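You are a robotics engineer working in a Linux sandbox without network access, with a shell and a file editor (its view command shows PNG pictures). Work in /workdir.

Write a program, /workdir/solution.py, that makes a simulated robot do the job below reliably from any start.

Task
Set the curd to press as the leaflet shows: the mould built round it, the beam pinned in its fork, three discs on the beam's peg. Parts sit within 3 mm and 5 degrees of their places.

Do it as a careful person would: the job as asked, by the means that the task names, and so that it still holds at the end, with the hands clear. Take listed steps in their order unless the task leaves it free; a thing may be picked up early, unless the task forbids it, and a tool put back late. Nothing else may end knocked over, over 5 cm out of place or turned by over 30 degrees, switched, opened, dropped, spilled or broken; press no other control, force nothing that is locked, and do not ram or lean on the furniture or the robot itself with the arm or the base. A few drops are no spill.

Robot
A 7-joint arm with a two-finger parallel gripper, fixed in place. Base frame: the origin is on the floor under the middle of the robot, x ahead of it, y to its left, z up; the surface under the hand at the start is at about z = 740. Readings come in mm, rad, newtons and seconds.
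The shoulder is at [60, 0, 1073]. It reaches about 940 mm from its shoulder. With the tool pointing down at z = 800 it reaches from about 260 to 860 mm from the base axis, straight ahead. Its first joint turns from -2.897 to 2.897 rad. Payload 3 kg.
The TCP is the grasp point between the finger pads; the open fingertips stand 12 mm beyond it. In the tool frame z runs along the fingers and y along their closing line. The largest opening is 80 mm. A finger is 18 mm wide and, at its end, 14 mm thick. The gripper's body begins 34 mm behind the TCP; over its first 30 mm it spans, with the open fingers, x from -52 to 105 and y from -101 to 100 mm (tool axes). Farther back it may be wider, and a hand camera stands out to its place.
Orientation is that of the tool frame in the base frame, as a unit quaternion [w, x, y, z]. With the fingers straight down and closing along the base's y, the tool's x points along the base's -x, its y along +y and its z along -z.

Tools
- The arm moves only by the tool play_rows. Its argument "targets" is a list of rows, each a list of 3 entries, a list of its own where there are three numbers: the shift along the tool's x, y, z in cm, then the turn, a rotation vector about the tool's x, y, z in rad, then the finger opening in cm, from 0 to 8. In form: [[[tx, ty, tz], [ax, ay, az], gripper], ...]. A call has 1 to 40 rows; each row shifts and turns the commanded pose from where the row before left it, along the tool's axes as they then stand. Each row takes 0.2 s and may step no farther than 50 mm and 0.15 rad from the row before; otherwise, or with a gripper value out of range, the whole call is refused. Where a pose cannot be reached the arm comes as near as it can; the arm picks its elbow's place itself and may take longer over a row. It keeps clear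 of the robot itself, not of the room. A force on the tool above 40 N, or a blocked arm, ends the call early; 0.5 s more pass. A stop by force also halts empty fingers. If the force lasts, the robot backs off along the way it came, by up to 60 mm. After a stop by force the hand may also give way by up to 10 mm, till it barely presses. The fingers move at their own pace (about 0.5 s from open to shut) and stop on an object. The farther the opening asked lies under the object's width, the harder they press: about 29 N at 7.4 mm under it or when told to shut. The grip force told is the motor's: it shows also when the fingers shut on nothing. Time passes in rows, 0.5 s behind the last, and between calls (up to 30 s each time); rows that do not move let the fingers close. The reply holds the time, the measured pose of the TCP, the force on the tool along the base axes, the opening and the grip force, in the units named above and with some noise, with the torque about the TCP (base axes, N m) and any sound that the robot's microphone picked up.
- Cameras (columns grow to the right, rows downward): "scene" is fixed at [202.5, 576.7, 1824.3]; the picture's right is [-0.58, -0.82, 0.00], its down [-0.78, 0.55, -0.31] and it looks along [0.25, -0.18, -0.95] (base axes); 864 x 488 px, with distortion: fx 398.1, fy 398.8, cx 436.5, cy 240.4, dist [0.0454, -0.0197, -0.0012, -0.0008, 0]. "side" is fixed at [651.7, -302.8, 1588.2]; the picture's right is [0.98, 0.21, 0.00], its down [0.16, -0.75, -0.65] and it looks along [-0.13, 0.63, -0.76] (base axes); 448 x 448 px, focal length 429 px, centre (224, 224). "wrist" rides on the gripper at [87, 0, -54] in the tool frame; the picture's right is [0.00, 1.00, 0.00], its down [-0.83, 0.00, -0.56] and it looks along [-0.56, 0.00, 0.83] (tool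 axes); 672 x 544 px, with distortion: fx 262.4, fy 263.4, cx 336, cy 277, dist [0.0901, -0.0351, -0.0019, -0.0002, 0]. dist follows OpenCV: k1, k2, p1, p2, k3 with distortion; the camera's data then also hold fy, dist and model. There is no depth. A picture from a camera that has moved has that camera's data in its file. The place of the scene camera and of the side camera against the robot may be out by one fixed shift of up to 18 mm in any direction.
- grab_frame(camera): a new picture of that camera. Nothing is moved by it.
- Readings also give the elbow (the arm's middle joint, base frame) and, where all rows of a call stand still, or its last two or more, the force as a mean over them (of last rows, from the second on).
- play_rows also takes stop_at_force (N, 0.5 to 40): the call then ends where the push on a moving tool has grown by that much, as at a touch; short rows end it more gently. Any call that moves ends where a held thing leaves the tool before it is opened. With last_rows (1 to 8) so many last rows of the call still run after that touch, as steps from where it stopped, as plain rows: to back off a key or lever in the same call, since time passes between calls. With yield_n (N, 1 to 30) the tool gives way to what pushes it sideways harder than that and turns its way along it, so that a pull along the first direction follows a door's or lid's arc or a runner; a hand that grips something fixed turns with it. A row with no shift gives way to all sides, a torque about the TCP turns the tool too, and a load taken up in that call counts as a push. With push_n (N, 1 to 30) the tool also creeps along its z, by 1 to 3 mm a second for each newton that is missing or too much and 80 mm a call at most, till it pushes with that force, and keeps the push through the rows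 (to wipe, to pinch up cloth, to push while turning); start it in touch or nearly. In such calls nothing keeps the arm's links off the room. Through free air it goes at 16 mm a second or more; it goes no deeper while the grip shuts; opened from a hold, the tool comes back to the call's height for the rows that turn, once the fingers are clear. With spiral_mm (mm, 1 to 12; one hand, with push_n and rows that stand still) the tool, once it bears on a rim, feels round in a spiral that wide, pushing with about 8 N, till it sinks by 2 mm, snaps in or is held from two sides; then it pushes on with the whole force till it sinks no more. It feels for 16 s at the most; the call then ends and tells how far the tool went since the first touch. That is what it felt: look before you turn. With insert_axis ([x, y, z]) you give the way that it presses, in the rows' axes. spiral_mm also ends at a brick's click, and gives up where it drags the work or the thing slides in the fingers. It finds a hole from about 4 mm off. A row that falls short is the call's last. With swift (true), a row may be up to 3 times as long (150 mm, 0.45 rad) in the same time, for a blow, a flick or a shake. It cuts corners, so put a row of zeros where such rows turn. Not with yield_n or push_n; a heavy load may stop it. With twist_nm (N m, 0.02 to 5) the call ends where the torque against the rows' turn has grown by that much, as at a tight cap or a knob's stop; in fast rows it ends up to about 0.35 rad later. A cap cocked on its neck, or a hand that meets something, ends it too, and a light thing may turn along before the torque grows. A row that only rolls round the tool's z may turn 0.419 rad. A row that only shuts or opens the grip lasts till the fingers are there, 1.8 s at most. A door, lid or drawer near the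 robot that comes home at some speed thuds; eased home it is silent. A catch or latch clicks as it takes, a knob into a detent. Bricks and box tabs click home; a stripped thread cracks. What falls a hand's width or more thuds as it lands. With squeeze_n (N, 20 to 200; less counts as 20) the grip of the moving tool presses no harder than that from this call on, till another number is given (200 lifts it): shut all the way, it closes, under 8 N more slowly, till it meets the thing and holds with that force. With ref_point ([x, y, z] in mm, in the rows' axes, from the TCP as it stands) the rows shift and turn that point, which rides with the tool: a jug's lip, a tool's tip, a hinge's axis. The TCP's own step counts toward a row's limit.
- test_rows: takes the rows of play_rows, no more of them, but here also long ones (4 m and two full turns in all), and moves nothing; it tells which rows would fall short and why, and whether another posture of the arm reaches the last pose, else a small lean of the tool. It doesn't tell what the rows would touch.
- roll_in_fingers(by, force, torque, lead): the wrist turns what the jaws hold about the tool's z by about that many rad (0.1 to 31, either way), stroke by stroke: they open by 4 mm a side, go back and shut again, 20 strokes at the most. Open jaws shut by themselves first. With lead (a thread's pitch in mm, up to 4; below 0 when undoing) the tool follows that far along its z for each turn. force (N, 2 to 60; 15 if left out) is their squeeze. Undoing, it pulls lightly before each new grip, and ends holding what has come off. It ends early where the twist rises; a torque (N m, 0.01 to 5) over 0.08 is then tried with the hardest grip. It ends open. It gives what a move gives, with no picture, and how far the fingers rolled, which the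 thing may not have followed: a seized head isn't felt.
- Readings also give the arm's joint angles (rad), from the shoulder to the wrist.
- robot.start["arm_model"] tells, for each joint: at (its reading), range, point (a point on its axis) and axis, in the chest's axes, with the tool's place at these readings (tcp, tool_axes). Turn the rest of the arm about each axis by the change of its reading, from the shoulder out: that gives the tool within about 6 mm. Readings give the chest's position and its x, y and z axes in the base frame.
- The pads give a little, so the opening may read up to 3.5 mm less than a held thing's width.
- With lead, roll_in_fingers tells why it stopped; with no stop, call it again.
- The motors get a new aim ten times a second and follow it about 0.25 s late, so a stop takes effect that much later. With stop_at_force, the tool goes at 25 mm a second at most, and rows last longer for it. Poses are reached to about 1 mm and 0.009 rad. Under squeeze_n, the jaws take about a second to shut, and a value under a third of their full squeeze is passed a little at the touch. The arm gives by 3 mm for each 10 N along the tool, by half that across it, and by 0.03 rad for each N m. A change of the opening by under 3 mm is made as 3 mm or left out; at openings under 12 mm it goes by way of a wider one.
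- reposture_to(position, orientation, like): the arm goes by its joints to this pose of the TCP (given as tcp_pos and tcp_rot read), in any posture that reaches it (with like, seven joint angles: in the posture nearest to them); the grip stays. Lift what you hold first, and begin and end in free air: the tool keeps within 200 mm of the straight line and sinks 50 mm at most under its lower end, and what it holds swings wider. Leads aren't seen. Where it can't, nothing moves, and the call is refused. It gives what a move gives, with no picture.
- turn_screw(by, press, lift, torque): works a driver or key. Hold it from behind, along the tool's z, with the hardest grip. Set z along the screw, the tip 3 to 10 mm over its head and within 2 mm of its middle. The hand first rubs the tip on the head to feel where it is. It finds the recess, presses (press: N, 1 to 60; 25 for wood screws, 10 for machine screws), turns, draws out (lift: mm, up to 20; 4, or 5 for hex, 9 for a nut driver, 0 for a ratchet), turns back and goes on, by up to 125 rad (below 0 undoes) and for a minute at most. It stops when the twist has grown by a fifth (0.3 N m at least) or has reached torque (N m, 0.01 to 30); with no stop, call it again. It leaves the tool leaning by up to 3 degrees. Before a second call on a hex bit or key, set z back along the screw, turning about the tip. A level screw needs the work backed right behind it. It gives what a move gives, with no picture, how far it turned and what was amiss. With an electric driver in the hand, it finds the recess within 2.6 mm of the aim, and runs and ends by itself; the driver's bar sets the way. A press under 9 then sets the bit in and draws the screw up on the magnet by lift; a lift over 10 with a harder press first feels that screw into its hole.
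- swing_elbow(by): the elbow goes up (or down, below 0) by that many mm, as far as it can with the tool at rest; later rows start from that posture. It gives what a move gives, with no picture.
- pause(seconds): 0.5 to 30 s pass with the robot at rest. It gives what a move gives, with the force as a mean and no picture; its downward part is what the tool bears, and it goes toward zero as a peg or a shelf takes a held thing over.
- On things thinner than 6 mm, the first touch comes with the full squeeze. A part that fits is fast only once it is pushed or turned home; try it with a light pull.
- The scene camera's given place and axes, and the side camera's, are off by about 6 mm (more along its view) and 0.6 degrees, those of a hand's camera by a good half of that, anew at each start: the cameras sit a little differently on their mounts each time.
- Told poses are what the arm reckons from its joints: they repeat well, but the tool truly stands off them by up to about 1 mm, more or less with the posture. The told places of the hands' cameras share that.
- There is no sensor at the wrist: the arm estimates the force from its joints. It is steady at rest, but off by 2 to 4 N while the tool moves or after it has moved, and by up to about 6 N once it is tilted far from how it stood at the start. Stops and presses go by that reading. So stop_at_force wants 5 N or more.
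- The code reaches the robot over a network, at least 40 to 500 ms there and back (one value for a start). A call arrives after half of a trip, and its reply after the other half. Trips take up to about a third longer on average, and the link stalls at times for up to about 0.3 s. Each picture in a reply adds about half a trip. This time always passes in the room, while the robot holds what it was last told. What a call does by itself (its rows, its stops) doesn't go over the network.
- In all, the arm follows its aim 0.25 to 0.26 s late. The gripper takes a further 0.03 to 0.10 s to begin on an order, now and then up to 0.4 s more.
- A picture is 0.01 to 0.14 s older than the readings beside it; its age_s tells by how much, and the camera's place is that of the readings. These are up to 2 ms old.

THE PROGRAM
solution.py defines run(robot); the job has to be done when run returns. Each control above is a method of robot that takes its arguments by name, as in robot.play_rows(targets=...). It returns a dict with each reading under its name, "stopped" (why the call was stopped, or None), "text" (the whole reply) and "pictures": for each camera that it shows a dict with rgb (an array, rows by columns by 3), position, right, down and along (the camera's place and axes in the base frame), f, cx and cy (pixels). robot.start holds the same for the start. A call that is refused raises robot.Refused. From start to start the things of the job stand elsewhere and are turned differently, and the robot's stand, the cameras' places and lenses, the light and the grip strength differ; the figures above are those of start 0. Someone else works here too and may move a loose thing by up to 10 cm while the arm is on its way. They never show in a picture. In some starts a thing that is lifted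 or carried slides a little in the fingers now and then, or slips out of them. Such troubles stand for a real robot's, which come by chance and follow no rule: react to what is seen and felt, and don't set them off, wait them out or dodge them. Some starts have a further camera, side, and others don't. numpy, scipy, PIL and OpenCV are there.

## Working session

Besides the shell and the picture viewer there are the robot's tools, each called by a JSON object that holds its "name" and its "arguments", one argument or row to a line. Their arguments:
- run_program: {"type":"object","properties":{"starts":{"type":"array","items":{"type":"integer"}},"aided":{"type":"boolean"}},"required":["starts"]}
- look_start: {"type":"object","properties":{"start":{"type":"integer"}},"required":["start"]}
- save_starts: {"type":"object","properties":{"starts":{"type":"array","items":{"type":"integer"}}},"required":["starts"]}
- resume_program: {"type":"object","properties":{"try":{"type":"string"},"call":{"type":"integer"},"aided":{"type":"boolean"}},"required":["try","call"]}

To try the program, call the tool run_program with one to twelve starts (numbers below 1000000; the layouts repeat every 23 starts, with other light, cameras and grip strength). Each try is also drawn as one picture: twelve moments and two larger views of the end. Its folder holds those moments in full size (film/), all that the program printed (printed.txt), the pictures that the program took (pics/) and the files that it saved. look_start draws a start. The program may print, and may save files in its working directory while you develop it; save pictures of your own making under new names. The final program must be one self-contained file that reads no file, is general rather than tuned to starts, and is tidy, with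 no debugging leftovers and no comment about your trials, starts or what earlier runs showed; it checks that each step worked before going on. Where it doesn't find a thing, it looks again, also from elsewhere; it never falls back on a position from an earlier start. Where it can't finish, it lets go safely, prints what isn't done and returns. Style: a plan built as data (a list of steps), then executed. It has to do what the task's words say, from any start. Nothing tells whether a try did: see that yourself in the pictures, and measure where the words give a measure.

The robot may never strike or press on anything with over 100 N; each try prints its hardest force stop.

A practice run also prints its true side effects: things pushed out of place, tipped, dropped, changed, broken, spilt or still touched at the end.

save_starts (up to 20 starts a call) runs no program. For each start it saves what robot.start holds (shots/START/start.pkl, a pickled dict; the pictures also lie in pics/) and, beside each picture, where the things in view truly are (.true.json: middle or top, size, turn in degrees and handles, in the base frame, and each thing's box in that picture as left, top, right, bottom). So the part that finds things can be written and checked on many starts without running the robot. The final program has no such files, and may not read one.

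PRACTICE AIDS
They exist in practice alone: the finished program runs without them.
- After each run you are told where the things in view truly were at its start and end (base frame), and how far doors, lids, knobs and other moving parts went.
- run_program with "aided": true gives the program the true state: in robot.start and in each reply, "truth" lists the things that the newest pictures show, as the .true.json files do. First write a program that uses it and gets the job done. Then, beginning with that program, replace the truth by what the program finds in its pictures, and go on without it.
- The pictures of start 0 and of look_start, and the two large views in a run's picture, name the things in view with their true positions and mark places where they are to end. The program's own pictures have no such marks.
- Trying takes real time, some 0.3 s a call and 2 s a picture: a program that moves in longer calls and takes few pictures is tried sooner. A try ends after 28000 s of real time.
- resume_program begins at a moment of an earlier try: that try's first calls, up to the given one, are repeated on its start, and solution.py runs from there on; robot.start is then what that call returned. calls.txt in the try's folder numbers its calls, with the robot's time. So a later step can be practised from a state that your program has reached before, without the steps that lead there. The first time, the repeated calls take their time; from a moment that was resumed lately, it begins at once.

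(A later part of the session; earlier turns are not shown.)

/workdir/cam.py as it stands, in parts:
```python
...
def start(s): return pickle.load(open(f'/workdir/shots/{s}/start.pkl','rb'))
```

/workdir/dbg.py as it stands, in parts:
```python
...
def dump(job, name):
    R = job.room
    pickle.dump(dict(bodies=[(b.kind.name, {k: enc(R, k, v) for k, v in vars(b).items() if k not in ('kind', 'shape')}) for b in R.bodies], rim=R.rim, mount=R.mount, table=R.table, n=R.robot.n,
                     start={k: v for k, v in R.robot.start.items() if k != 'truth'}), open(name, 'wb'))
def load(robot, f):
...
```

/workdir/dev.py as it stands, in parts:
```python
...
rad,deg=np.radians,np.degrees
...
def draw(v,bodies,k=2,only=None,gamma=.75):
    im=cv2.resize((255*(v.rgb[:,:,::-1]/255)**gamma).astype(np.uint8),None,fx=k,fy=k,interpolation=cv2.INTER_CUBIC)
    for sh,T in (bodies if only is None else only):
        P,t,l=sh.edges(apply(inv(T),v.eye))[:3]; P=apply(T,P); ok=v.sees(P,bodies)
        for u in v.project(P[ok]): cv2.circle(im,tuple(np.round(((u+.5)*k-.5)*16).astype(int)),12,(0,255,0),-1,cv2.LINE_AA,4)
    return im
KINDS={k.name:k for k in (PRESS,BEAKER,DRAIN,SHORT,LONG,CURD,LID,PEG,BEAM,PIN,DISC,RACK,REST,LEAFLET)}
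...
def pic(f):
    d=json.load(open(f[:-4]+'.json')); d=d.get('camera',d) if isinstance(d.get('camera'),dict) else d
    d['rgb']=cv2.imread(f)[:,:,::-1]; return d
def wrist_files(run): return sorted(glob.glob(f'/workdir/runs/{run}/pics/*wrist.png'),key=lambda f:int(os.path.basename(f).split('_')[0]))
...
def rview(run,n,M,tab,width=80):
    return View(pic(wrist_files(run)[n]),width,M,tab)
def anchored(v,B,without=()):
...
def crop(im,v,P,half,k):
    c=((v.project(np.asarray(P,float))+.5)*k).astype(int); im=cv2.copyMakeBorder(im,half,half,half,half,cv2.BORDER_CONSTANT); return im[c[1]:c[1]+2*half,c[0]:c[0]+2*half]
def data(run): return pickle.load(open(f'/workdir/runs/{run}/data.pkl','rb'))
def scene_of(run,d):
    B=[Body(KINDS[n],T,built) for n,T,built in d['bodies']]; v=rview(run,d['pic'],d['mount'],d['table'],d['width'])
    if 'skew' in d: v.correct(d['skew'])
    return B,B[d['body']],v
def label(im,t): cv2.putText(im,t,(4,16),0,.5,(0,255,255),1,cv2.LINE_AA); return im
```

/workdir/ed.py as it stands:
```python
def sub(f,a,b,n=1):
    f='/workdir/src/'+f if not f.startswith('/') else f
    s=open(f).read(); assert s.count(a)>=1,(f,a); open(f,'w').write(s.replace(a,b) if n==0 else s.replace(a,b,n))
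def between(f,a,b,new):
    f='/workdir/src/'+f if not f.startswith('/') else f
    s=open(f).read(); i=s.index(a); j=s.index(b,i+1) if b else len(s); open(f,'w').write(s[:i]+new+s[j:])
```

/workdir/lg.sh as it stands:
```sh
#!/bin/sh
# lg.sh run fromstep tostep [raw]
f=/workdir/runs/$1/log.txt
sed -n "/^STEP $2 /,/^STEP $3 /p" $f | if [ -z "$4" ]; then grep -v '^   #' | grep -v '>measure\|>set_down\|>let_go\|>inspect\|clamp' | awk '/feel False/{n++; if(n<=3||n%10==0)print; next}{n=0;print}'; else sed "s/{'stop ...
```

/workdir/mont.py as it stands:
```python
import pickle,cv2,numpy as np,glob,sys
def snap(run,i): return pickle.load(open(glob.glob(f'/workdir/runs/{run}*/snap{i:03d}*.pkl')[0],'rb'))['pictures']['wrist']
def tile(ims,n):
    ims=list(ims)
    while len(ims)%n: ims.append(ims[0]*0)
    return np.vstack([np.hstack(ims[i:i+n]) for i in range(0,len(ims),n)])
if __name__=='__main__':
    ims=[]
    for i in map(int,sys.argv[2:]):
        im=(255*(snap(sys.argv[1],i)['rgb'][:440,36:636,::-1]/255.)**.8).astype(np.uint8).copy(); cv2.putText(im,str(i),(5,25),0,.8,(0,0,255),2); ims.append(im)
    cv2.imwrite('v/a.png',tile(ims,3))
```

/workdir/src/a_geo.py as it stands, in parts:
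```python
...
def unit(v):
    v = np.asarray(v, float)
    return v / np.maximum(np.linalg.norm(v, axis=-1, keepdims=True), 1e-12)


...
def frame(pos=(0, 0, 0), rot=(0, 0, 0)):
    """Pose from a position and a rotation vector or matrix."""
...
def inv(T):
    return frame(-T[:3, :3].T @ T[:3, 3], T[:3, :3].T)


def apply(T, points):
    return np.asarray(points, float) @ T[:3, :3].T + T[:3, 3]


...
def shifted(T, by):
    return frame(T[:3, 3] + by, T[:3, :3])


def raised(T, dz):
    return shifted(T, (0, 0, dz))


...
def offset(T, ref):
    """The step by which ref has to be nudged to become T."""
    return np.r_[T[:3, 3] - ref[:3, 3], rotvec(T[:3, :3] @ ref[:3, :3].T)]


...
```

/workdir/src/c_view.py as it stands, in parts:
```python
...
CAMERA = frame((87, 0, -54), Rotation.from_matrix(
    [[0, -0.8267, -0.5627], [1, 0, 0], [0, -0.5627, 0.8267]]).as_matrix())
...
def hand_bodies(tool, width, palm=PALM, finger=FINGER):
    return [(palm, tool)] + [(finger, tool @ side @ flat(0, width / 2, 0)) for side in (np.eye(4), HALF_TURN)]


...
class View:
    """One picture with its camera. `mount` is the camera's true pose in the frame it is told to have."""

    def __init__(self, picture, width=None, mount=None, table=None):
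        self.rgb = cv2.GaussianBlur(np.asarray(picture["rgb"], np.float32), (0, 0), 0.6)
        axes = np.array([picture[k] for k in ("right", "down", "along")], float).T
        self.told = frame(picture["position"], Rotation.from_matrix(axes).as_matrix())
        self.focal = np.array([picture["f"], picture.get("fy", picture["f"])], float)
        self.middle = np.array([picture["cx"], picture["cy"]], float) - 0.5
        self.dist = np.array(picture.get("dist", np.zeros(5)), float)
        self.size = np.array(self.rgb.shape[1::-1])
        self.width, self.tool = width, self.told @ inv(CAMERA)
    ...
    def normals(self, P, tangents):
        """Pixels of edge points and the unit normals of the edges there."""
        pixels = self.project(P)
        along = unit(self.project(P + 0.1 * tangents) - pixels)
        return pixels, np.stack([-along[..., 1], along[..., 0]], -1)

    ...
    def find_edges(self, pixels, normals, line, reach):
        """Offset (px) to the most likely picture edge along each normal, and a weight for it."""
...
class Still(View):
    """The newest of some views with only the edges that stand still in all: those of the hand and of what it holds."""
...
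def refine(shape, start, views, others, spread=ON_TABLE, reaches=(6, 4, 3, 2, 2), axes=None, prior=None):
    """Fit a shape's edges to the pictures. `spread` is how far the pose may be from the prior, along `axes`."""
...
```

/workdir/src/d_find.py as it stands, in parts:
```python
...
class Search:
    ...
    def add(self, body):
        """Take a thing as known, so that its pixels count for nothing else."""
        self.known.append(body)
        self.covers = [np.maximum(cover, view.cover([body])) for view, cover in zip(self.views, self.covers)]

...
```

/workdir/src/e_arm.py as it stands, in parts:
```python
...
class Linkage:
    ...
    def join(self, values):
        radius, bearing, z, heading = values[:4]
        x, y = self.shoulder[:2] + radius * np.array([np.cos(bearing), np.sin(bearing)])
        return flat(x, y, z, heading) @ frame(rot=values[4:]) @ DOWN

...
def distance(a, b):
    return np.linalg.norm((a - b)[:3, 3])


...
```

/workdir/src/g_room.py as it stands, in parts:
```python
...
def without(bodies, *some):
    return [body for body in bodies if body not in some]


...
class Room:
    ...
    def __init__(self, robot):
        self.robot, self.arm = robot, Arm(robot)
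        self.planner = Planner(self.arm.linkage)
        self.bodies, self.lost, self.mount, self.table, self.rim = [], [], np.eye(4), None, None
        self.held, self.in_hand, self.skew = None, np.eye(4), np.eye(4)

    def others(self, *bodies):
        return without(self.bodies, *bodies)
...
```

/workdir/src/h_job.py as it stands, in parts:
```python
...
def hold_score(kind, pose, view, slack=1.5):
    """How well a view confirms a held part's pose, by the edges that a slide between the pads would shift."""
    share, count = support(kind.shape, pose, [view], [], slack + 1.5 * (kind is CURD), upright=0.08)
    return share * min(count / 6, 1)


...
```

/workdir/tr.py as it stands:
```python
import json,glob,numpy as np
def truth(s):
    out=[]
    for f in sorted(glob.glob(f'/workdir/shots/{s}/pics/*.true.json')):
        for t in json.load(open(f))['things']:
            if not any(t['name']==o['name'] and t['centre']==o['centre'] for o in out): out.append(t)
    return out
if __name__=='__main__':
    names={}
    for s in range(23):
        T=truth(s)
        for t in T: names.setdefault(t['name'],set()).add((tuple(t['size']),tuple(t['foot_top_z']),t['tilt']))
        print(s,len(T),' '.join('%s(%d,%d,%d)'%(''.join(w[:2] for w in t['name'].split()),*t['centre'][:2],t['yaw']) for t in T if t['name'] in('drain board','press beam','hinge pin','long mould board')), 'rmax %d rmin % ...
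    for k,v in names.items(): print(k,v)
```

```bash
cd /workdir; grep -n '^STEP' runs/022_start9/log.txt | awk '{print $2":"$NF}' | tr '\n' ' '; echo; W=125 ./lg.sh 022_start9 3 5 | grep -v '<measure\|>take\|>recover\|>find\|>fallen\|skew@tool.*xxx' | sed 's/skew@tool.*//' | head -90
```

```text
0:30 1:63 2:98 3:167 4:241 5:340 6:375 7:480 8:743 9:785 10:845 11:877 12:978 
STEP 3 short board into the outer groove after call 167
 direct cost 0.0 grip [18.  0. 53.] lean -0 open 18.0
    TRUTH short mould board [279.0, 382.0, 860.0] 54.0 0
 check_hand False 0.43 still -1.00 change (0.1 -0.1 0.1 | 0.0 -0.1 -0.0) 
    TRUTH short mould board [280.0, 382.0, 880.0] 54.0 0
 check_hand True 0.70 still 0.69 change (-4.5 0.1 2.7 | 0.0 -2.8 0.1) 
    TRUTH short mould board [569.0, 252.0, 888.0] 45.0 8
 check_hand True 0.71 still 0.71 change (0.1 0.0 -0.1 | -0.0 0.0 0.1) 
    TRUTH short mould board [569.0, 252.0, 868.0] 45.0 8
 check_hand True 0.73 still 0.71 change (0.0 0.0 -0.0 | -0.0 0.0 0.0) 
  feel False part [49.9 -1.7 71.6 yaw 90.1 tilt 5.8]
  feel True part [50.0 -1.3 71.4 yaw 90.0 tilt 5.7]
  feel True part [50.3 2.8 68.9 yaw 90.1 tilt 5.1]
  feel True part [49.9 3.1 64.7 yaw 90.1 tilt 0.0]
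  feel True part [49.9 3.2 63.1 yaw 90.0 tilt 0.4]
    TRUTH short mould board [570.0, 252.0, 839.0] 45.0 5
  judge short board False True ev 0.83 miss (-1.6 -1.8 4.0 | -3.2 2.9 0.3) views 3
  judge short board False True ev 0.84 miss (-1.5 -1.7 4.0 | -3.1 2.9 0.3) views 5
 <inspect built False
 direct cost 0.0 grip [18.  0. 53.] lean 4 open 18.0
 check_hand False 0.60 still -1.00 change (0.2 -0.1 0.0 | -0.0 -0.0 -0.0) 
    TRUTH short mould board [569.0, 252.0, 909.0] 46.0 5
 check_hand True 0.56 still 0.56 change (0.1 -0.0 -0.0 | -0.0 0.0 -0.0) 
 check_hand True 0.57 still 0.55 change (0.1 0.0 -0.0 | -0.0 0.0 -0.0) 
    TRUTH short mould board [570.0, 253.0, 866.0] 45.0 5
 check_hand True 0.54 still 0.54 change (0.1 -0.0 -0.0 | -0.0 0.0 -0.0) 
  feel True part [49.7 -0.4 69.4 yaw 90.2 tilt 5.0]
  feel False part [49.4 1.3 69.6 yaw 89.9 tilt 5.5]
  feel True part [49.8 1.3 65.7 yaw 89.8 tilt 0.4]
  feel True part [49.7 1.5 62.0 yaw 89.8 tilt 0.3]
    TRUTH short mould board [570.0, 252.0, 835.0] 45.0 0
  judge short board False True ev 0.82 miss (-0.0 0.1 0.3 | -0.0 0.1 0.0) views 3
 <inspect built True
STEP 4 curd between the boards after call 241
 direct cost 1.0 grip [ 0.    0.   37.89] lean -25 open 60.0
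    TRUTH curd bundle [841.0, 165.0, 857.0] -21.0 0
 check_hand False 0.54 still -1.00 change (0.1 -0.0 -0.1 | -0.0 -0.0 -0.0) 
    TRUTH curd bundle [841.0, 165.0, 877.0] -21.0 0
 check_hand True 0.95 still 0.90 change (18.9 -0.1 5.3 | -0.0 30.0 0.0) 
 TROUBLE the curd has slid too far in the fingers
 >put_down
    TRUTH curd bundle [840.0, 165.0, 897.0] -21.0 0
 check_hand True 0.96 still 0.94 change (0.0 -0.1 -0.0 | -0.0 -0.0 0.0) 
    TRUTH curd bundle [145.0, 611.0, 890.0] 68.0 0
 check_hand True 0.89 still 0.88 change (0.0 -0.0 0.0 | -0.0 -0.0 0.0) 
    TRUTH curd bundle [143.0, 610.0, 812.0] 68.0 0
 check_hand True 0.94 still 0.88 change (-0.0 -0.0 -0.0 | -0.0 0.0 0.0) 
  feel True part [-499.4 -61.4 16.7 yaw 113.2 tilt 30.3]
  feel True part [-499.5 -61.5 16.6 yaw 113.2 tilt 30.3]
 direct cost 0.1 grip [ 0.  0. 28.] lean 30 open 60.0
    TRUTH curd bundle [143.0, 610.0, 762.0] 68.0 0
    TRUTH curd bundle [144.0, 610.0, 857.0] 69.0 0
 check_hand False 0.69 still -1.00 change (0.2 -0.1 0.0 | -0.0 -0.0 -0.0) 
    TRUTH curd bundle [144.0, 611.0, 877.0] 69.0 0
 check_hand True 0.90 still 0.90 change (-13.9 -0.1 10.2 | -0.0 -25.2 0.0) 
    TRUTH curd bundle [536.0, 288.0, 919.0] -45.0 5
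 check_hand True 0.89 still 0.87 change (0.0 -0.0 -0.1 | 0.0 -0.0 -0.0) 
    TRUTH curd bundle [536.0, 288.0, 899.0] -45.0 5
 check_hand True 0.84 still 0.82 change (-0.0 0.0 0.1 | 0.0 -0.0 0.0) 
  feel False part [-1.6 1.0 72.7 yaw 0.1 tilt 0.2]
  feel True part [0.2 1.6 69.9 yaw 0.1 tilt 0.3]
    TRUTH curd bundle [535.0, 290.0, 831.0] -45.0 0
  judge curd False True ev 0.87 miss (0.7 2.3 0.1 | 0.2 -0.5 -0.0) views 3
  judge curd False True ev 0.87 miss (0.7 2.4 -0.0 | 0.4 -0.6 0.0) views 5
 <inspect built False
 direct cost 0.1 grip [ 0.  0. 28.] lean -0 open 60.0
    TRUTH curd bundle [536.0, 290.0, 911.0] -45.0 0
 check_hand False 0.53 still -1.00 change (0.1 0.1 0.0 | 0.0 -0.0 0.0) 
    TRUTH curd bundle [536.0, 290.0, 931.0] -44.0 0
 check_hand True 0.93 still 0.92 change (1.1 -0.1 -0.1 | -0.0 -0.3 -0.0) 
    TRUTH curd bundle [536.0, 287.0, 921.0] -45.0 1
 check_hand True 0.88 still 0.92 change (0.0 -0.0 -0.0 | 0.0 -0.0 -0.0) 
 check_hand True 0.93 still 0.92 change (0.0 -0.0 -0.0 | -0.0 -0.0 -0.0) 
  feel True part [0.3 1.0 68.9 yaw -0.1 tilt 0.3]
    TRUTH curd bundle [536.0, 288.0, 831.0] -45.0 0
  judge curd False True ev 0.91 miss (1.3 0.8 -0.1 | 0.2 -0.3 -0.1) views 3
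 <inspect built True
STEP 5 long board onto the far slots after call 340
```

```bash
cd /workdir && cat > hset.py <<'EOF'
from dev import *
TN={'beaker':'whey beaker','drain board':'drain board','short board':'short mould board','long board':'long mould board','curd':'curd bundle','pressing board':'pressing board','pressing peg':'pressing peg','beam':'press beam','hinge pin':'hinge pin','disc':'iron disc'}
CEN={'beaker':(0,0,22),'drain board':(0,-11.4,12),'short board':(0,0,33.2),'long board':(0,0,29.7),'curd':(0,0,22),'pressing board':(0,0,15),'pressing peg':(0,0,21),'beam':(0,0,33.7),'hinge pin':(0,13,0),'disc':(0,0,6)}
def holds(run):
    """sequences of hand records of one grasp"""
    out=[]; D=data(run)
    for d in D:
        if d['what']!='hand': continue
        if out and d['bodies'][d['body']][0]==out[-1][-1]['bodies'][out[-1][-1]['body']][0] and d['pic']-out[-1][-1]['pic']<=2 and d['step']==out[-1][-1]['step']: out[-1].append(d)
        else: out.append([d])
    return out
def true_miss(d,pose):
    n=d['bodies'][d['body']][0]; T=d['truth']; T=T['things'] if isinstance(T,dict) else T
    c=apply(pose,CEN[n]); ts=[t for t in T if t['name']==TN[n]]
    if not ts: return None
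    t=min(ts,key=lambda t:np.linalg.norm(t['centre']-c))
    tilt=deg(np.arccos(abs(pose[2,1 if n=='hinge pin' else 2])))
    return np.array(t['centre'])-c,t['tilt']-tilt
if __name__=='__main__':
    for run in sorted(os.path.basename(r) for r in glob.glob('runs/0[12]*') if os.path.exists(r+'/data.pkl')):
        if run[:3] in('019','020'): continue
        H=holds(run); s=[]
        for h in H:
            ih=h[0]['in_hand']; ms=[]
            for d in h:
                pose=d['bodies'][d['body']][1]@inv(d['in_hand'])@ih
                m=true_miss(d,pose)
                if m: ms.append(m)
            big=[m for m in ms if np.linalg.norm(m[0])>3.2 or abs(m[1])>3.5]
            if big: s.append('%d/%s:'%(h[0]['step'],h[0]['bodies'][h[0]['body']][0][:5])+' '.join('%.0f,%.0f'%(np.linalg.norm(m[0]),m[1]) for m in ms[:5]))
        print(run,len(H),' | '.join(s[:9]))
EOF
./py hset.py | cut -c1-330
```

```text
018_start12 17 4/curd:25,25 27,11 27,-10 28,37 28,58 | 6/long :2,1 2,1 2,5 1,2 5,9 | 7/press:2,1 4,0 3,0 4,-2 9,-2 | 8/press:4,-0 | 11/disc:4,-0 4,-0 | 12/disc:3,-0 3,-0
018_start13 12 
018_start15 15 0/beake:3,4
018_start19 14 5/long :3,0
018_start20 14 
018_start9 3 2/short:19,-0 19,0 19,0
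021_start10 19 1/drain:2,-1 3,-1 5,-1 4,-1 6,-4 | 4/curd:3,-9 5,9 4,10 4,9 5,9 | 7/press:4,-0 | 7/press:4,-0 3,-0 2,0 2,0
021_start16 2 
021_start5 22 2/short:3,-0 4,-0 4,-0 | 3/short:3,-0 3,-0 3,-0 4,0 4,0 | 5/long :4,1 3,1 3,0 2,0 | 7/press:3,-0 3,-0 3,0 3,0 | 8/press:3,-0 3,-0 3,-0 3,-0 | 10/hinge:4,0 3,0 3,0 2,2 | 12/disc:3,-0 3,-0 3,0 1,-0 1,-1 | 12/disc:5,0 5,0 4,-0 3,0 3,-0 | 12/disc:3,-0 3,-0 3,-0 3,-0
022_start16 14 5/long :1,1 4,-0 3,0 3,-0
022_start9 20 0/beake:3,-0 3,-0 3,-0 3,-0 | 1/drain:3,-0 3,-0 2,-0 2,-1 | 2/short:3,-0 2,-0 2,0 3,0 | 3/short:3,1 3,1 3,0 3,0 | 4/curd:14,-30 14,-30 14,-20 14,-20 | 6/long :3,1 3,-0 6,-1 4,-1 6,-1 | 7/press:3,-0 3,-0 3,0 3,-0 3,0 | 8/press:3,1 3,1 4,-1 3,-1 | 10/hinge:3,0 3,0 2,1 3,1
```

```bash
cd /workdir && cat > /tmp/a.py <<'EOF'
from hset import *
ims=[]
for run,step,k in (('022_start9',3,0),('022_start9',4,0),('021_start5',11,0),('021_start5',12,0),('022_start16',11,0),('022_start16',5,0)):
    h=[h for h in holds(run) if h[0]['step']==step][k]; d=h[0]
    B,body,v=scene_of(run,d)
    im=draw(v,[body],2)[300:1088,372:972]; ims.append(label(im,'%s %d %.2f'%(run,step,hold_score(body.kind,body.pose,v))))
cv2.imwrite('v/a.png',cv2.resize(np.vstack([np.hstack(ims[:3]),np.hstack(ims[3:])]),None,fx=.85,fy=.85,interpolation=cv2.INTER_AREA))
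EOF
rm -f v/a.png; ./py /tmp/a.py
```

```text
(no output)
```

View /workdir/v/a.png

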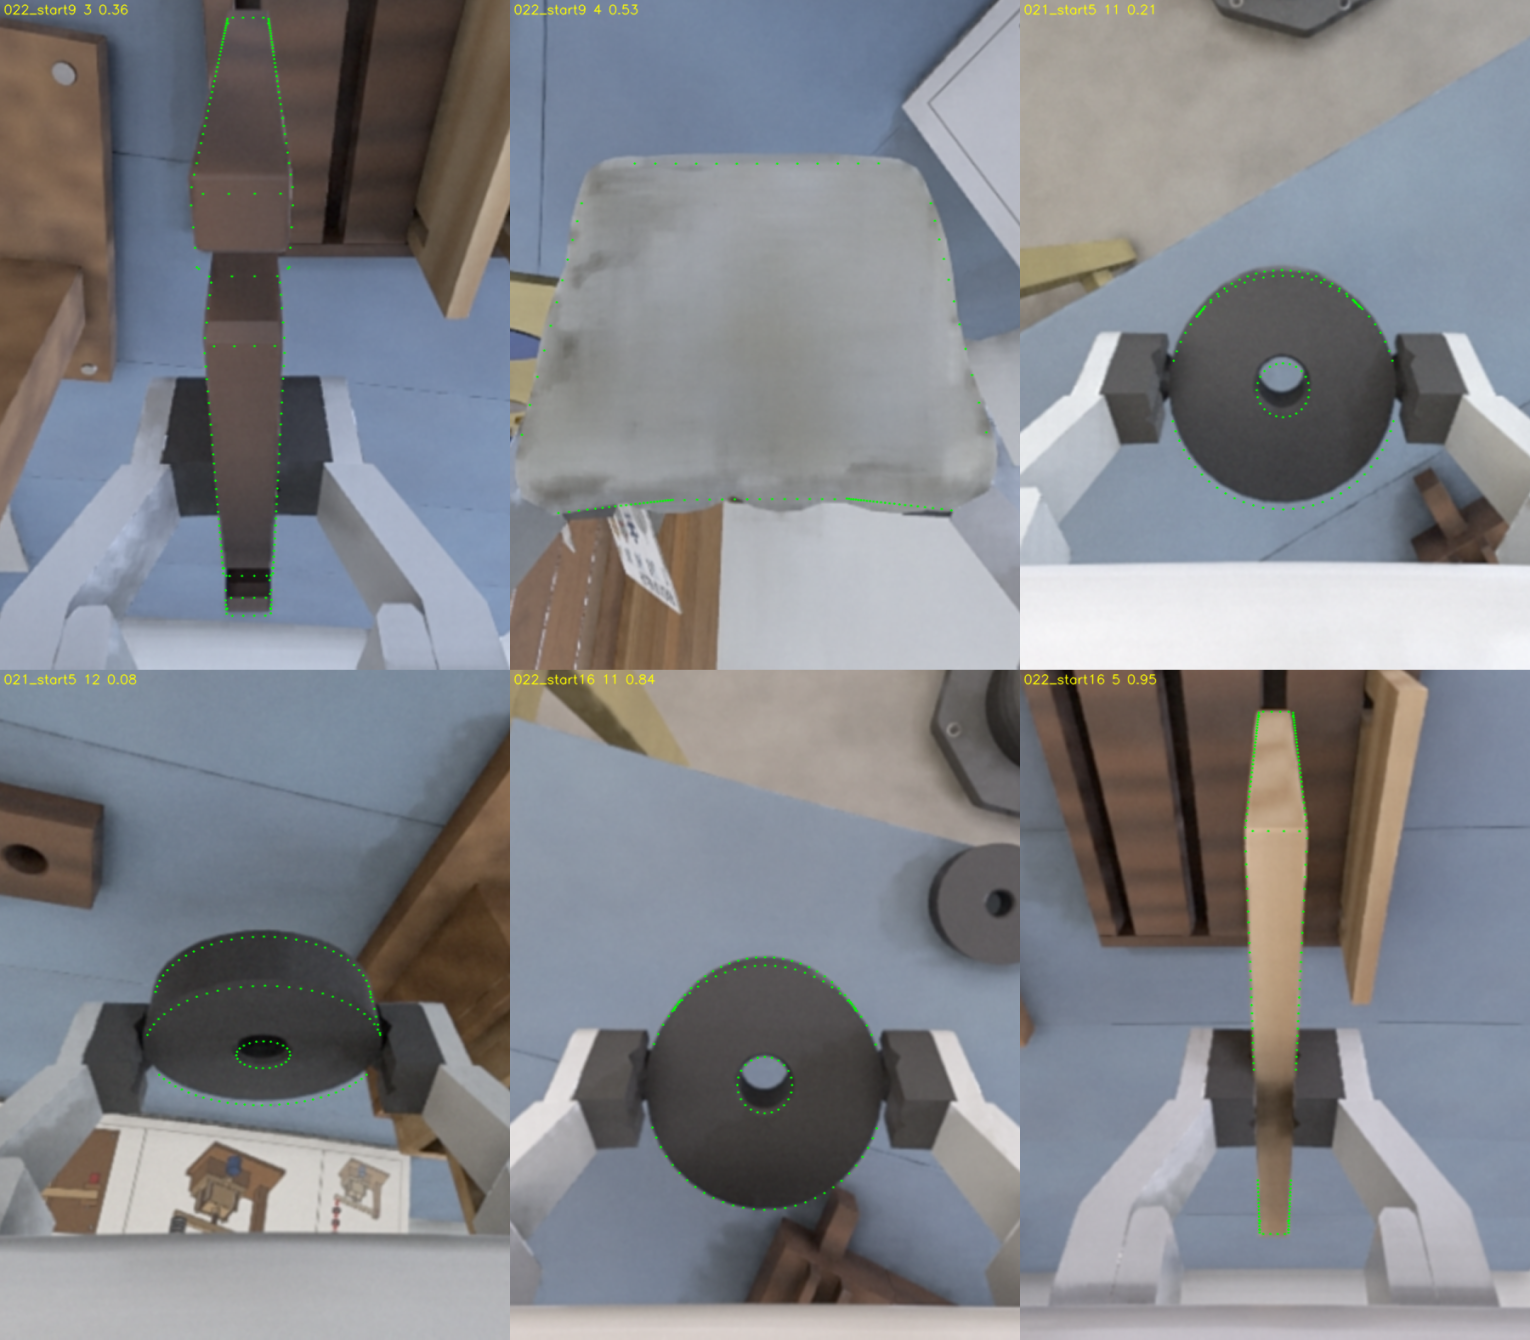

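```bash
cd /workdir && cat > /tmp/hb.py <<'EOF'
from hset import *
BAD={('018_start12',4),('018_start9',2),('021_start10',4),('021_start10',1)}
def cases():
    out=[]
    for run in ('018_start12','018_start13','018_start15','018_start19','018_start20','021_start5','021_start10','022_start16','022_start9'):
        seen={}
        for h in holds(run):
            key=(run,h[0]['step']); seen[key]=seen.get(key,0)+1
            if key in BAD or len(h)<2 or seen[key]>1: continue
            if any(np.linalg.norm(offset(a['in_hand'],h[0]['in_hand'])*(1,1,1,60,60,60))>3 for a in h) and run<'021': pass
            out.append((run,h))
    return out
def views(run,h,n=3):
    V=[]
    for d in h[:n]:
        v=rview(run,d['pic'],d['mount'],d['table'],d['width']); V.append(v)
    return V
if __name__=='__main__':
    C=cases(); pickle.dump([(run,h[0]['step'],h[0]['bodies'][h[0]['body']][0],h[0]['in_hand'],[(wrist_files(run)[d['pic']],d['width'],d['mount'],d['table']) for d in h[:4]]) for run,h in C],open('/workdir/v/holds.pkl','wb')); print(len(C))
EOF
./py /tmp/hb.py
cat > /tmp/hc.py <<'EOF'
from dev import *
H=pickle.load(open('/workdir/v/holds.pkl','rb'))
NUDGED=(1.5,0.4,1.5,0.004,0.01,0.004)
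def local(kind,pose,view):
    starts=[shifted(pose,apply(frame(rot=view.pose[:3,:3]),(0,-d,0))) for d in (0,1.2,2.4,3.6,-1.2,-2.4)]
    fits=[refine(kind.shape,T,[view],[],NUDGED,(4,3,2,2),view.tool,pose) for T in starts]
    return max(((hold_score(kind,T,view)-0.03*distance(T,pose),T) for T in fits),key=lambda p:p[0])
if __name__=='__main__':
  R={}
  for run,step,name,ih,files in H:
    kind=KINDS[name]; V=[View(pic(f),w,M,t) for f,w,M,t in files[:2]]; st=Still(V)
    pose=st.tool@ih; s0=hold_score(kind,pose,st); s,T=local(kind,pose,st); d=offset(inv(st.tool)@T,ih)
    R.setdefault(name,[]).append('%s:%.2f>%.2f(%.1f,%.1f)'%(run[2]+run[9:],s0,s,d[0],d[2]))
  for k,v in R.items(): print(k[:12],' '.join(v[:12]))
EOF
./py /tmp/hc.py
```

```text
75
long board 812:0.67>0.85(1.2,0.2) 812:0.58>0.95(1.5,0.0) 815:0.36>0.95(-0.5,-0.5) 819:0.43>0.94(1.7,0.4) 820:0.79>0.98(-0.5,-0.1) 15:0.36>0.90(2.1,0.3) 15:0.61>0.86(1.2,0.2) 110:0.66>0.94(1.0,-0.7) 110:0.59>0.84(0.9,-0.5) 216:0.54>0.56(0.5,0.9) 216:0.83>0.84(0.3,-0.1) 29:0.55>0.96(1.2,0.4)
pressing boa 812:0.32>0.63(0.7,0.5) 820:0.20>0.86(0.9,0.9) 15:0.15>0.87(1.3,0.1) 110:0.66>0.81(-0.8,0.1) 216:0.91>0.93(-0.0,0.2) 29:0.30>0.82(0.9,0.2)
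beam 812:0.84>0.89(-0.3,0.7) 813:0.54>0.88(-0.3,1.2) 819:0.93>0.96(-0.4,0.8) 820:0.87>0.87(0.0,0.5) 15:0.62>0.88(0.0,0.9) 110:0.75>0.97(-0.4,0.5) 216:0.92>0.96(0.2,0.4) 29:1.00>0.99(0.2,0.1)
disc 812:0.20>0.83(1.1,1.0) 812:0.11>0.85(1.5,0.5) 815:0.61>0.84(0.3,0.5) 819:0.23>0.79(0.7,0.8) 819:0.22>0.75(1.2,0.4) 819:0.16>0.81(1.5,0.2) 15:0.21>0.83(1.0,0.9) 15:0.08>0.82(1.4,0.4) 110:0.70>0.78(0.4,0.3) 110:0.30>0.78(1.0,0.1) 110:0.19>0.78(0.6,0.4) 216:0.41>0.48(0.2,0.5)
hinge pin 815:0.55>0.97(0.2,0.5) 15:0.26>0.94(0.7,0.9) 110:0.81>0.89(0.4,0.2) 216:0.88>0.95(-0.3,0.3) 29:0.14>0.93(1.0,0.7)
curd 819:0.96>0.99(0.1,0.0) 15:0.83>0.93(0.7,-0.2) 216:0.49>0.80(1.1,0.3) 29:0.50>0.63(1.1,0.2)
pressing peg 819:0.29>0.73(0.7,0.8) 820:0.77>0.96(-0.2,-0.4) 15:0.40>0.76(0.8,0.5) 110:0.63>0.64(-0.3,-0.2) 216:0.34>0.67(-0.8,0.1) 29:0.30>0.63(1.1,0.1)
short board 820:0.95>0.89(-0.2,-0.2) 820:0.53>0.76(-0.6,-0.1) 15:0.84>0.86(-0.1,-0.3) 15:0.45>0.59(1.3,1.4) 110:0.86>0.95(-0.0,-0.2) 110:0.59>0.67(-0.2,-0.3) 216:0.87>0.86(-0.0,-0.5) 216:0.64>0.64(0.1,-0.1) 29:0.52>0.65(2.0,0.5) 29:0.36>0.63(1.2,0.6)
beaker 15:0.42>0.86(0.7,0.5) 110:0.35>0.87(1.0,0.2) 216:0.72>0.94(0.0,0.2) 29:0.41>0.94(1.1,0.5)
drain board 15:0.79>0.84(-0.5,0.7) 216:0.71>0.90(0.0,0.5) 29:0.45>0.89(1.4,0.1)
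```

```bash
cd /workdir && cat > /tmp/a.py <<'EOF'
from dev import *
H=pickle.load(open('/workdir/v/holds.pkl','rb')); ims=[]; done=set()
for run,step,name,ih,files in H:
    if name not in('long board','beam','short board') : continue
    f,w,M,t=files[1]; v=View(pic(f),w,M,t)
    P=apply(v.tool,[(9.5,s*(w/2+y),12) for s in (1,-1) for y in np.arange(3,9,.7)]); tg=np.tile(v.tool[:3,1],(len(P),1))
    px,n=v.normals(P,tg); n=n*np.sign(n[:,1:]); m,tr=v.find_edges(px,n,np.zeros(len(P)),8)
    print(run,name[:5],'tip px %.1f'%np.median(m),offset(M,np.eye(4))[:3].round(1),deg(offset(M,np.eye(4))[3:]).round(2)) if run not in done else None
    if run not in done:
        im=draw(v,hand_bodies(v.tool,w)[1:],3); ims.append(label(crop(im,v,apply(v.tool,(0,0,0)),190,3),run))
    done.add(run)
cv2.imwrite('v/a.png',np.vstack([np.hstack(ims[:4]),np.hstack(ims[4:8])]))
EOF
rm -f v/a.png; ./py /tmp/a.py
```

```text
018_start12 long  tip px 3.5 [ 0.4 -1.1  2.9] [-0.28  0.14  0.28]
018_start13 beam tip px 4.9 [ 1.5  2.1 -0.9] [-0.13 -0.31  0.18]
018_start15 long  tip px 6.0 [ 2.7  0.5 -0.9] [-0.05  0.33 -0.4 ]
018_start19 long  tip px 5.2 [ 1.3 -2.4  0.9] [-0.04  0.31 -0.09]
018_start20 short tip px 0.4 [-2.1 -1.2 -4.6] [-0.04 -0.37 -0.08]
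021_start5 short tip px 0.7 [-2.   2.  -4.3] [0.02 0.1  0.04]
021_start10 short tip px 1.2 [ 3.8 -0.8  5.2] [-0.26  0.01 -0.15]
022_start16 short tip px 5.1 [-0.2 -2.8  0.4] [-0.34  0.03 -0.2 ]
022_start9 short tip px 5.3 [ 0.8 -1.5 12.7] [0.13 0.28 0.11]
```

View /workdir/v/a.png

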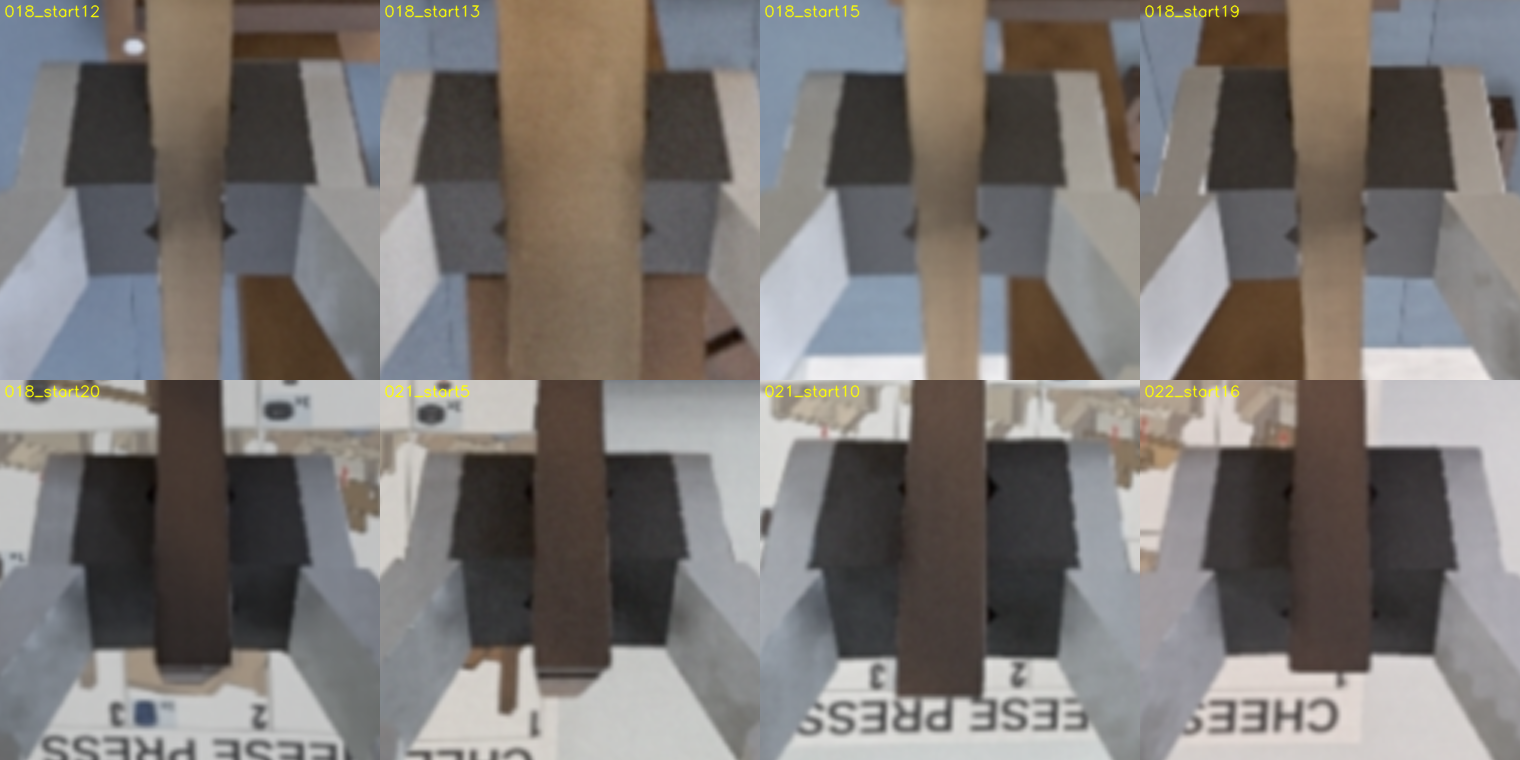

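```bash
cd /workdir && for r in 018_start12 018_start19 021_start5 022_start9 018_start15 018_start20 021_start10 022_start16 018_start13; do echo -n "$r: "; awk '/^STEP/{s=$2} /feel (True|False) part/{z=$6} />let_go/{if(!(s in d)){d[s]=1; printf "%s:%s ", s, z}}' runs/$r/log.txt; echo; done
cat > /tmp/a.py <<'EOF'
from hset import *
for run in ('018_start12','018_start19','021_start5','022_start9','018_start15','018_start20','021_start10','022_start16','018_start13'):
    E=[];W=[]
    for h in holds(run):
        if h[0]['step'] in(4,) : continue
        for d in h[:3]:
            pose=d['bodies'][d['body']][1]@inv(d['in_hand'])@h[0]['in_hand']; tool=pose@inv(h[0]['in_hand'])
            if 'skew' in d: pose=inv(d['skew'])@pose
            m=true_miss(d,pose)
            if m and np.linalg.norm(m[0])<5 and d['bodies'][d['body']][0] not in('hinge pin','beam','drain board'): E.append(tool[:3,:3].T@m[0]); W.append(m[0])
    print(run,len(E),'tool',np.mean(E,0).round(1),np.std(E,0).round(1),'world',np.mean(W,0).round(1),np.std(W,0).round(1))
EOF
./py /tmp/a.py
```

```text
018_start12: 0:6.9 1:56.7 2:61.4 3:61.4 4:68.4 5:68.1 6:-1.2 7:-0.6 8:128.6 9:172.7 10:183.7 11:193.0 12:206.4 13:218.0 
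018_start19: 0:6.2 1:56.7 2:61.1 3:61.3 4:68.4 5:68.5 6:67.4 7:112.2 8:129.9 9:174.3 10:183.6 11:192.7 12:203.4 13:215.9 
021_start5: 0:5.6 1:56.3 2:61.8 3:63.3 4:68.5 5:67.4 6:68.2 7:111.7 8:128.8 9:173.7 10:183.8 11:192.3 12:205.2 
022_start9: 0:5.4 1:59.3 2:62.4 3:63.1 4:16.6 5:68.4 6:0.2 7:-0.4 8:130.3 9:173.4 10:184.1 11:193.2 12:205.0 
018_start15: :0.1 0:6.1 1:56.2 2:61.0 3:60.7 4:68.6 5:66.3 6:68.1 7:111.6 8:129.6 9:173.1 10:183.5 11:193.8 12:204.9 13:216.8 
018_start20: 0:5.7 1:56.2 2:62.4 3:61.5 4:69.0 5:68.7 6:68.6 7:111.9 8:130.3 9:171.8 10:183.8 11:193.0 12:205.0 13:217.5 
021_start10: :-0.1 0:5.8 1:55.5 2:62.1 3:62.5 4:1.7 5:68.7 6:70.1 7:111.7 8:11.0 9:172.4 10:183.3 11:193.7 12:205.7 13:216.6 
022_start16: 0:5.5 1:56.5 2:61.8 3:62.4 4:68.6 5:68.3 6:67.9 7:111.7 8:129.0 9:172.6 10:183.6 11:191.6 12:204.8 13:216.1 
018_start13: 0:5.7 1:55.3 2:61.6 3:61.8 4:69.0 5:68.3 6:68.7 7:111.4 8:129.9 9:173.4 10:183.3 
018_start12 19 tool [2.  0.7 0.2] [1.3 0.7 1. ] world [-1.8 -1.4 -0.3] [1.1 0.6 0.7]
018_start19 16 tool [2.3 0.4 0.6] [0.5 0.6 0.6] world [-2.1 -0.8 -0.2] [0.7 1.  0.4]
021_start5 51 tool [ 2.  -0.3  0. ] [1.6 0.9 0.9] world [-1.9 -1.6 -0.4] [0.9 0.9 0.4]
022_start9 41 tool [ 2.1 -0.6  0.2] [1.2 0.6 0.6] world [-1.5 -1.9 -0.1] [0.8 0.7 0.5]
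018_start15 13 tool [ 1.  -0.   0.3] [0.8 0.6 0.9] world [-1.  -0.5 -0.1] [0.7 0.6 0.8]
018_start20 15 tool [-1.   0.1 -0. ] [0.8 0.7 0.4] world [ 0.5  1.  -0.1] [0.8 0.7 0.4]
021_start10 40 tool [0.8 0.6 0. ] [1.6 0.6 0.6] world [-1.7  0.3 -0.3] [0.8 0.8 0.4]
022_start16 30 tool [-0.3 -0.7  0.1] [1.1 0.5 1.2] world [ 0.8 -0.8 -0.3] [0.7 0.5 1.1]
018_start13 7 tool [1.1 0.9 0. ] [0.7 0.5 0.5] world [-1.3  0.4  0. ] [0.6 0.7 0.5]
```

```bash
cd /workdir && cat > /tmp/a.py <<'EOF'
from hset import *
sys.path.insert(0,'/tmp'); from hc import local
for run in ('018_start19','021_start5','022_start9','018_start20','022_start16'):
    out=[]
    for h in holds(run):
        d=h[0]; name=d['bodies'][d['body']][0]
        if name not in('disc','beaker','pressing board') or len(out)>3: continue
        B,body,v=scene_of(run,d); O=without(B,body)
        V=[rview(run,d['pic']-k,d['mount'],d['table'],70) for k in (2,1)]
        if abs(V[0].tool[2,3]-V[1].tool[2,3]-60)>5: continue
        p=V[1].tool@d['in_hand']; p=raised(p,740-p[2,3])
        R=V[1].tool[:3,:3]; xdir=unit(R[:,0]*(1,1,0))
        fits=[refine(body.shape,p,[w],O,(20,20,.01,.001,.001,.3)) for w in V]
        free=[refine(body.shape,p,[w],O,(20,20,20,.001,.001,.3)) for w in V]
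        both_=refine(body.shape,p,V,O,(20,20,20,.001,.001,.3))
        s,T=local(body.kind,v.tool@d['in_hand'],v)
        out.append('%s lean%.0f hi %.1f lo %.1f | z free %.1f %.1f both %.1f | hand %.1f'%(name[:4],deg(np.arcsin(R[2,0])),*[(f-p)[:3,3]@xdir for f in fits],free[0][2,3]-740,free[1][2,3]-740,both_[2,3]-740,(T-v.tool@d['in_hand'])[:3,3]@xdir))
    print(run,*out,sep='\n   ')
EOF
./py /tmp/a.py
```

```text
018_start19
   beak lean8 hi 0.9 lo 1.4 | z free 0.6 0.1 both -0.1 | hand 1.2
   pres lean-0 hi 1.7 lo 1.6 | z free -0.8 -0.5 both -0.5 | hand 0.5
   disc lean35 hi 1.2 lo 0.8 | z free 1.2 0.3 both 0.6 | hand 0.6
   disc lean16 hi 1.0 lo 1.2 | z free 0.4 0.3 both 0.3 | hand 1.5
021_start5
   beak lean-8 hi 2.2 lo 0.1 | z free -2.8 -0.0 both -0.5 | hand 0.6
   pres lean-16 hi 1.2 lo 1.2 | z free -0.3 -0.2 both -0.2 | hand 1.2
   disc lean35 hi 1.1 lo 0.8 | z free 1.4 0.6 both 0.8 | hand 1.4
   disc lean-8 hi 2.2 lo 1.9 | z free 0.3 0.1 both 0.3 | hand 1.3
022_start9
   beak lean-0 hi 1.1 lo 1.2 | z free 1.0 0.2 both 0.2 | hand 1.1
   pres lean0 hi 1.3 lo 1.8 | z free -0.6 -0.3 both -0.5 | hand 0.9
   pres lean0 hi 0.7 lo 0.6 | z free -0.2 -0.2 both -0.2 | hand 0.8
   disc lean35 hi -0.6 lo -0.6 | z free 1.1 2.8 both 1.1 | hand -0.2
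018_start20
   beak lean0 hi -0.1 lo -0.0 | z free 0.2 0.2 both 0.1 | hand 0.0
   pres lean-0 hi 0.7 lo 0.9 | z free -0.8 -0.6 both -0.6 | hand -0.1
   disc lean35 hi -1.2 lo -1.2 | z free 0.9 0.4 both 0.2 | hand -0.2
   disc lean-0 hi -0.5 lo -0.3 | z free 0.0 -0.1 both -0.1 | hand -0.1
022_start16
   beak lean0 hi -0.8 lo -0.5 | z free 0.6 0.0 both -0.1 | hand 0.0
   pres lean-16 hi 0.4 lo 0.8 | z free -0.6 -0.5 both -0.5 | hand -0.0
   disc lean35 hi -0.6 lo -0.5 | z free 0.7 0.4 both 0.4 | hand 0.3
   disc lean-0 hi -0.1 lo 0.1 | z free 0.3 -0.3 both -0.3 | hand 0.1
```

```bash
cd /workdir && cat > /tmp/a.py <<'EOF'
from dev import *
for s in (12,19,5,9,15,20,10,16,13,0):
    st=pickle.load(open(f'/workdir/shots/{s}/start.pkl','rb')); w,x,y,z=st['tcp_rot']
    T=frame(st['tcp_pos'],Rotation.from_quat([x,y,z,w]).as_matrix()); v=View(st['pictures']['wrist'],80)
    d=offset(inv(T)@v.tool,np.eye(4)); print(s,d[:3].round(2),deg(d[3:]).round(2),(inv(T)@v.told)[:3,3].round(2),st['tcp_rot'],v.focal)
print(st['pictures']['wrist'].keys(), st['pictures']['wrist']['right'])
EOF
./py /tmp/a.py
```

```text
12 [-1.55  0.5  -0.62] [ 0.    0.05 -0.  ] [ 85.4   0.5 -54.7] [0.0, 0.0, 1.0, 0.0] [262.4 263.4]
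19 [-1.88 -0.44 -0.26] [-0.09  0.03  0.08] [ 85.1  -0.4 -54.3] [0.0, 0.0, 1.0, 0.0] [262.4 263.4]
5 [-1.52  0.36 -0.53] [ 0.03 -0.02 -0.01] [ 85.5    0.37 -54.5 ] [0.0, -0.001, 1.0, 0.0] [262.4 263.4]
9 [-1.08  0.93 -0.12] [-0.02  0.03 -0.06] [ 85.89   0.83 -54.17] [0.001, 0.001, 1.0, 0.0] [262.4 263.4]
15 [-0.72  0.73 -0.04] [ 0.17 -0.02  0.01] [ 86.3   0.9 -54. ] [0.0, 0.0, 1.0, 0.0] [262.4 263.4]
20 [-0.02 -1.09 -0.13] [-0.02 -0.02 -0.06] [ 87.   -1.2 -54.1] [0.0, 0.0, 1.0, 0.0] [262.4 263.4]
10 [-1.4  -0.71 -0.  ] [ 0.02 -0.   -0.01] [ 85.6  -0.7 -54. ] [0.0, 0.0, 1.0, 0.0] [262.4 263.4]
16 [ 0.47  0.61 -0.46] [-0.06 -0.04 -0.03] [ 87.5   0.5 -54.4] [0.0, 0.0, 1.0, 0.0] [262.4 263.4]
13 [-1.5  -0.21 -0.24] [0.01 0.1  0.07] [ 85.4  -0.1 -54.4] [0.0, 0.0, 1.0, 0.0] [262.4 263.4]
0 [ 0.3  -0.81 -0.1 ] [0.14 0.   0.04] [ 87.3   -0.63 -54.1 ] [0.0, -0.001, 1.0, 0.0] [262.4 263.4]
dict_keys(['position', 'right', 'down', 'along', 'f', 'cx', 'cy', 'fy', 'dist', 'model', 'age_s', 'rgb']) [-0.0013  1.     -0.0024]
```

```bash
cd /workdir && ./py - <<'EOF'
import pickle,glob,numpy as np
for f in sorted(glob.glob('runs/011_start5/snap*.pkl'))[:4]:
    r=pickle.load(open(f,'rb')); print(list(r.keys())[:8], r.get('tcp_pos'), r['pictures']['wrist']['position'], r['pictures']['wrist']['right'])
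EOF
grep -n "CAMERA\|View(" src/*.py
```

```text
['stopped', 'text', 'taken', 'pictures'] None [ 110.8  518.7 1140. ] [-0.9953  0.0973 -0.002 ]
['stopped', 'text', 'taken', 'pictures'] None [ 271.2  476.3 1140.6] [-0.9186  0.3952  0.0017]
['stopped', 'text', 'taken', 'pictures'] None [ 408.4  386.7 1140.9] [-0.7397  0.673  -0.0033]
['stopped', 'text', 'taken', 'pictures'] None [ 512.4  258.6 1139.6] [-0.4988  0.8668  0.0029]
src/c_view.py:3:CAMERA = frame((87, 0, -54), Rotation.from_matrix(
src/c_view.py:53:        self.width, self.tool = width, self.told @ inv(CAMERA)
src/g_room.py:16:    return camera @ inv(CAMERA)
src/g_room.py:53:        view = View(picture, self.arm.width, self.mount, self.table)
src/g_room.py:97:        view = View(self.robot.start["pictures"]["scene"])
```

```bash
cd /workdir && ./py - <<'EOF'
from ed import *
sub('c_view.py','''    """One picture with its camera. `mount` is the camera's true pose in the frame it is told to have."""

    def __init__(self, picture, width=None, mount=None, table=None):''','''    """One picture with its camera. `camera` is the pose that it is told to have on the tool, and `mount` its
    true pose in that frame."""

    def __init__(self, picture, width=None, mount=None, table=None, camera=CAMERA):''')
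sub('c_view.py','self.told @ inv(CAMERA)','self.told @ inv(camera)')
sub('g_room.py','View(picture, self.arm.width, self.mount, self.table)','View(picture, self.arm.width, self.mount, self.table, self.camera)')
sub('g_room.py','''        self.held, self.in_hand, self.skew = None, np.eye(4), np.eye(4)
''','''        self.held, self.in_hand, self.skew = None, np.eye(4), np.eye(4)
        self.camera = shifted(CAMERA, -apply(inv(View(robot.start["pictures"]["wrist"]).tool), self.arm.tool[:3, 3]))
''')
sub('/workdir/dev.py','''    return View(pic(wrist_files(run)[n]),width,M,tab)''','''    return View(pic(wrist_files(run)[n]),width,M,tab,camera_of(run))
import functools
@functools.cache
def camera_of(run):
    st=pickle.load(open(sorted(glob.glob(f'/workdir/runs/{run}/state*.pkl'))[0],'rb'))['start']
    return shifted(CAMERA,-apply(inv(View(st['pictures']['wrist']).tool),st['tcp_pos']))''')
EOF
sed -i 's/View(pic(f),w,M,t) for/View(pic(f),w,M,t,camera_of(run)) for/' /tmp/hc.py; ./py /tmp/hc.py | cut -c1-330
```

```text
long board 812:0.59>0.90(0.2,-0.7) 812:0.52>0.97(0.0,-0.3) 815:0.25>0.94(-1.2,-0.6) 819:0.94>0.99(0.0,-0.1) 820:0.30>0.91(-0.6,-0.2) 15:0.71>0.95(0.9,-0.4) 15:0.91>0.88(-0.2,-0.2) 110:0.25>0.94(-0.3,-0.7) 110:0.15>0.74(-0.5,-0.7) 216:0.33>0.54(1.0,-0.3) 216:0.32>0.82(0.7,-0.4) 29:0.45>0.97(0.2,0.2)
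pressing boa 812:0.37>0.66(-0.4,-0.3) 820:0.16>0.68(0.3,1.1) 15:0.81>0.89(0.1,-0.5) 110:0.24>0.74(-1.8,-0.2) 216:0.92>0.91(0.3,-0.1) 29:0.68>0.76(0.0,-0.1)
beam 812:0.43>0.86(0.1,0.1) 813:0.87>0.89(-0.3,1.1) 819:0.86>0.96(-0.5,1.0) 820:0.11>0.11(0.0,0.0) 15:0.89>0.92(-0.0,0.4) 110:0.36>0.73(0.0,-1.1) 216:0.41>0.97(-0.1,-0.0) 29:0.05>0.97(-0.9,0.0)
disc 812:0.82>0.90(-0.4,0.2) 812:0.83>0.86(-0.2,0.1) 815:0.74>0.81(-0.5,0.3) 819:0.83>0.79(-0.9,0.4) 819:0.80>0.78(-0.2,0.0) 819:0.80>0.86(-0.2,-0.2) 15:0.86>0.93(0.3,0.2) 15:0.83>0.86(-0.0,-0.2) 110:0.57>0.78(-0.7,-0.0) 110:0.62>0.78(-0.1,-0.1) 110:0.64>0.78(-0.4,0.2) 216:0.36>0.44(0.1,0.4)
hinge pin 815:0.80>0.97(-0.2,0.2) 15:0.97>0.98(0.1,-0.0) 110:0.60>0.79(-0.1,-0.3) 216:0.84>0.90(-0.3,-0.1) 29:0.35>0.71(0.0,0.7)
curd 819:0.52>0.95(-1.4,-0.3) 15:0.94>0.96(-0.2,-0.8) 216:0.36>0.80(1.5,0.1) 29:0.56>0.57(0.2,-0.0)
pressing peg 819:0.74>0.70(-0.2,-0.3) 820:0.66>0.75(-0.7,-0.3) 15:0.55>0.70(-0.2,-0.7) 110:0.31>0.48(-0.5,-0.7) 216:0.37>0.67(-0.5,-0.2) 29:0.57>0.67(0.2,-0.1)
short board 820:0.59>0.88(-0.2,-0.3) 820:0.35>0.45(-0.1,-0.3) 15:0.35>0.85(-0.4,-1.0) 15:0.60>0.63(0.1,0.7) 110:0.19>0.97(0.0,-0.7) 110:0.21>0.61(-1.1,-0.6) 216:0.09>0.85(-0.1,-0.7) 216:0.30>0.62(0.4,-0.5) 29:0.19>0.70(0.9,0.4) 29:0.29>0.56(0.4,1.9)
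beaker 15:0.64>0.88(-0.5,-0.4) 110:0.57>0.87(-0.0,0.0) 216:0.75>0.93(0.4,-0.2) 29:0.42>0.95(0.1,0.4)
drain board 15:0.18>0.81(-1.7,-0.2) 216:0.83>0.90(0.5,0.0) 29:0.91>0.92(0.2,0.2)
```

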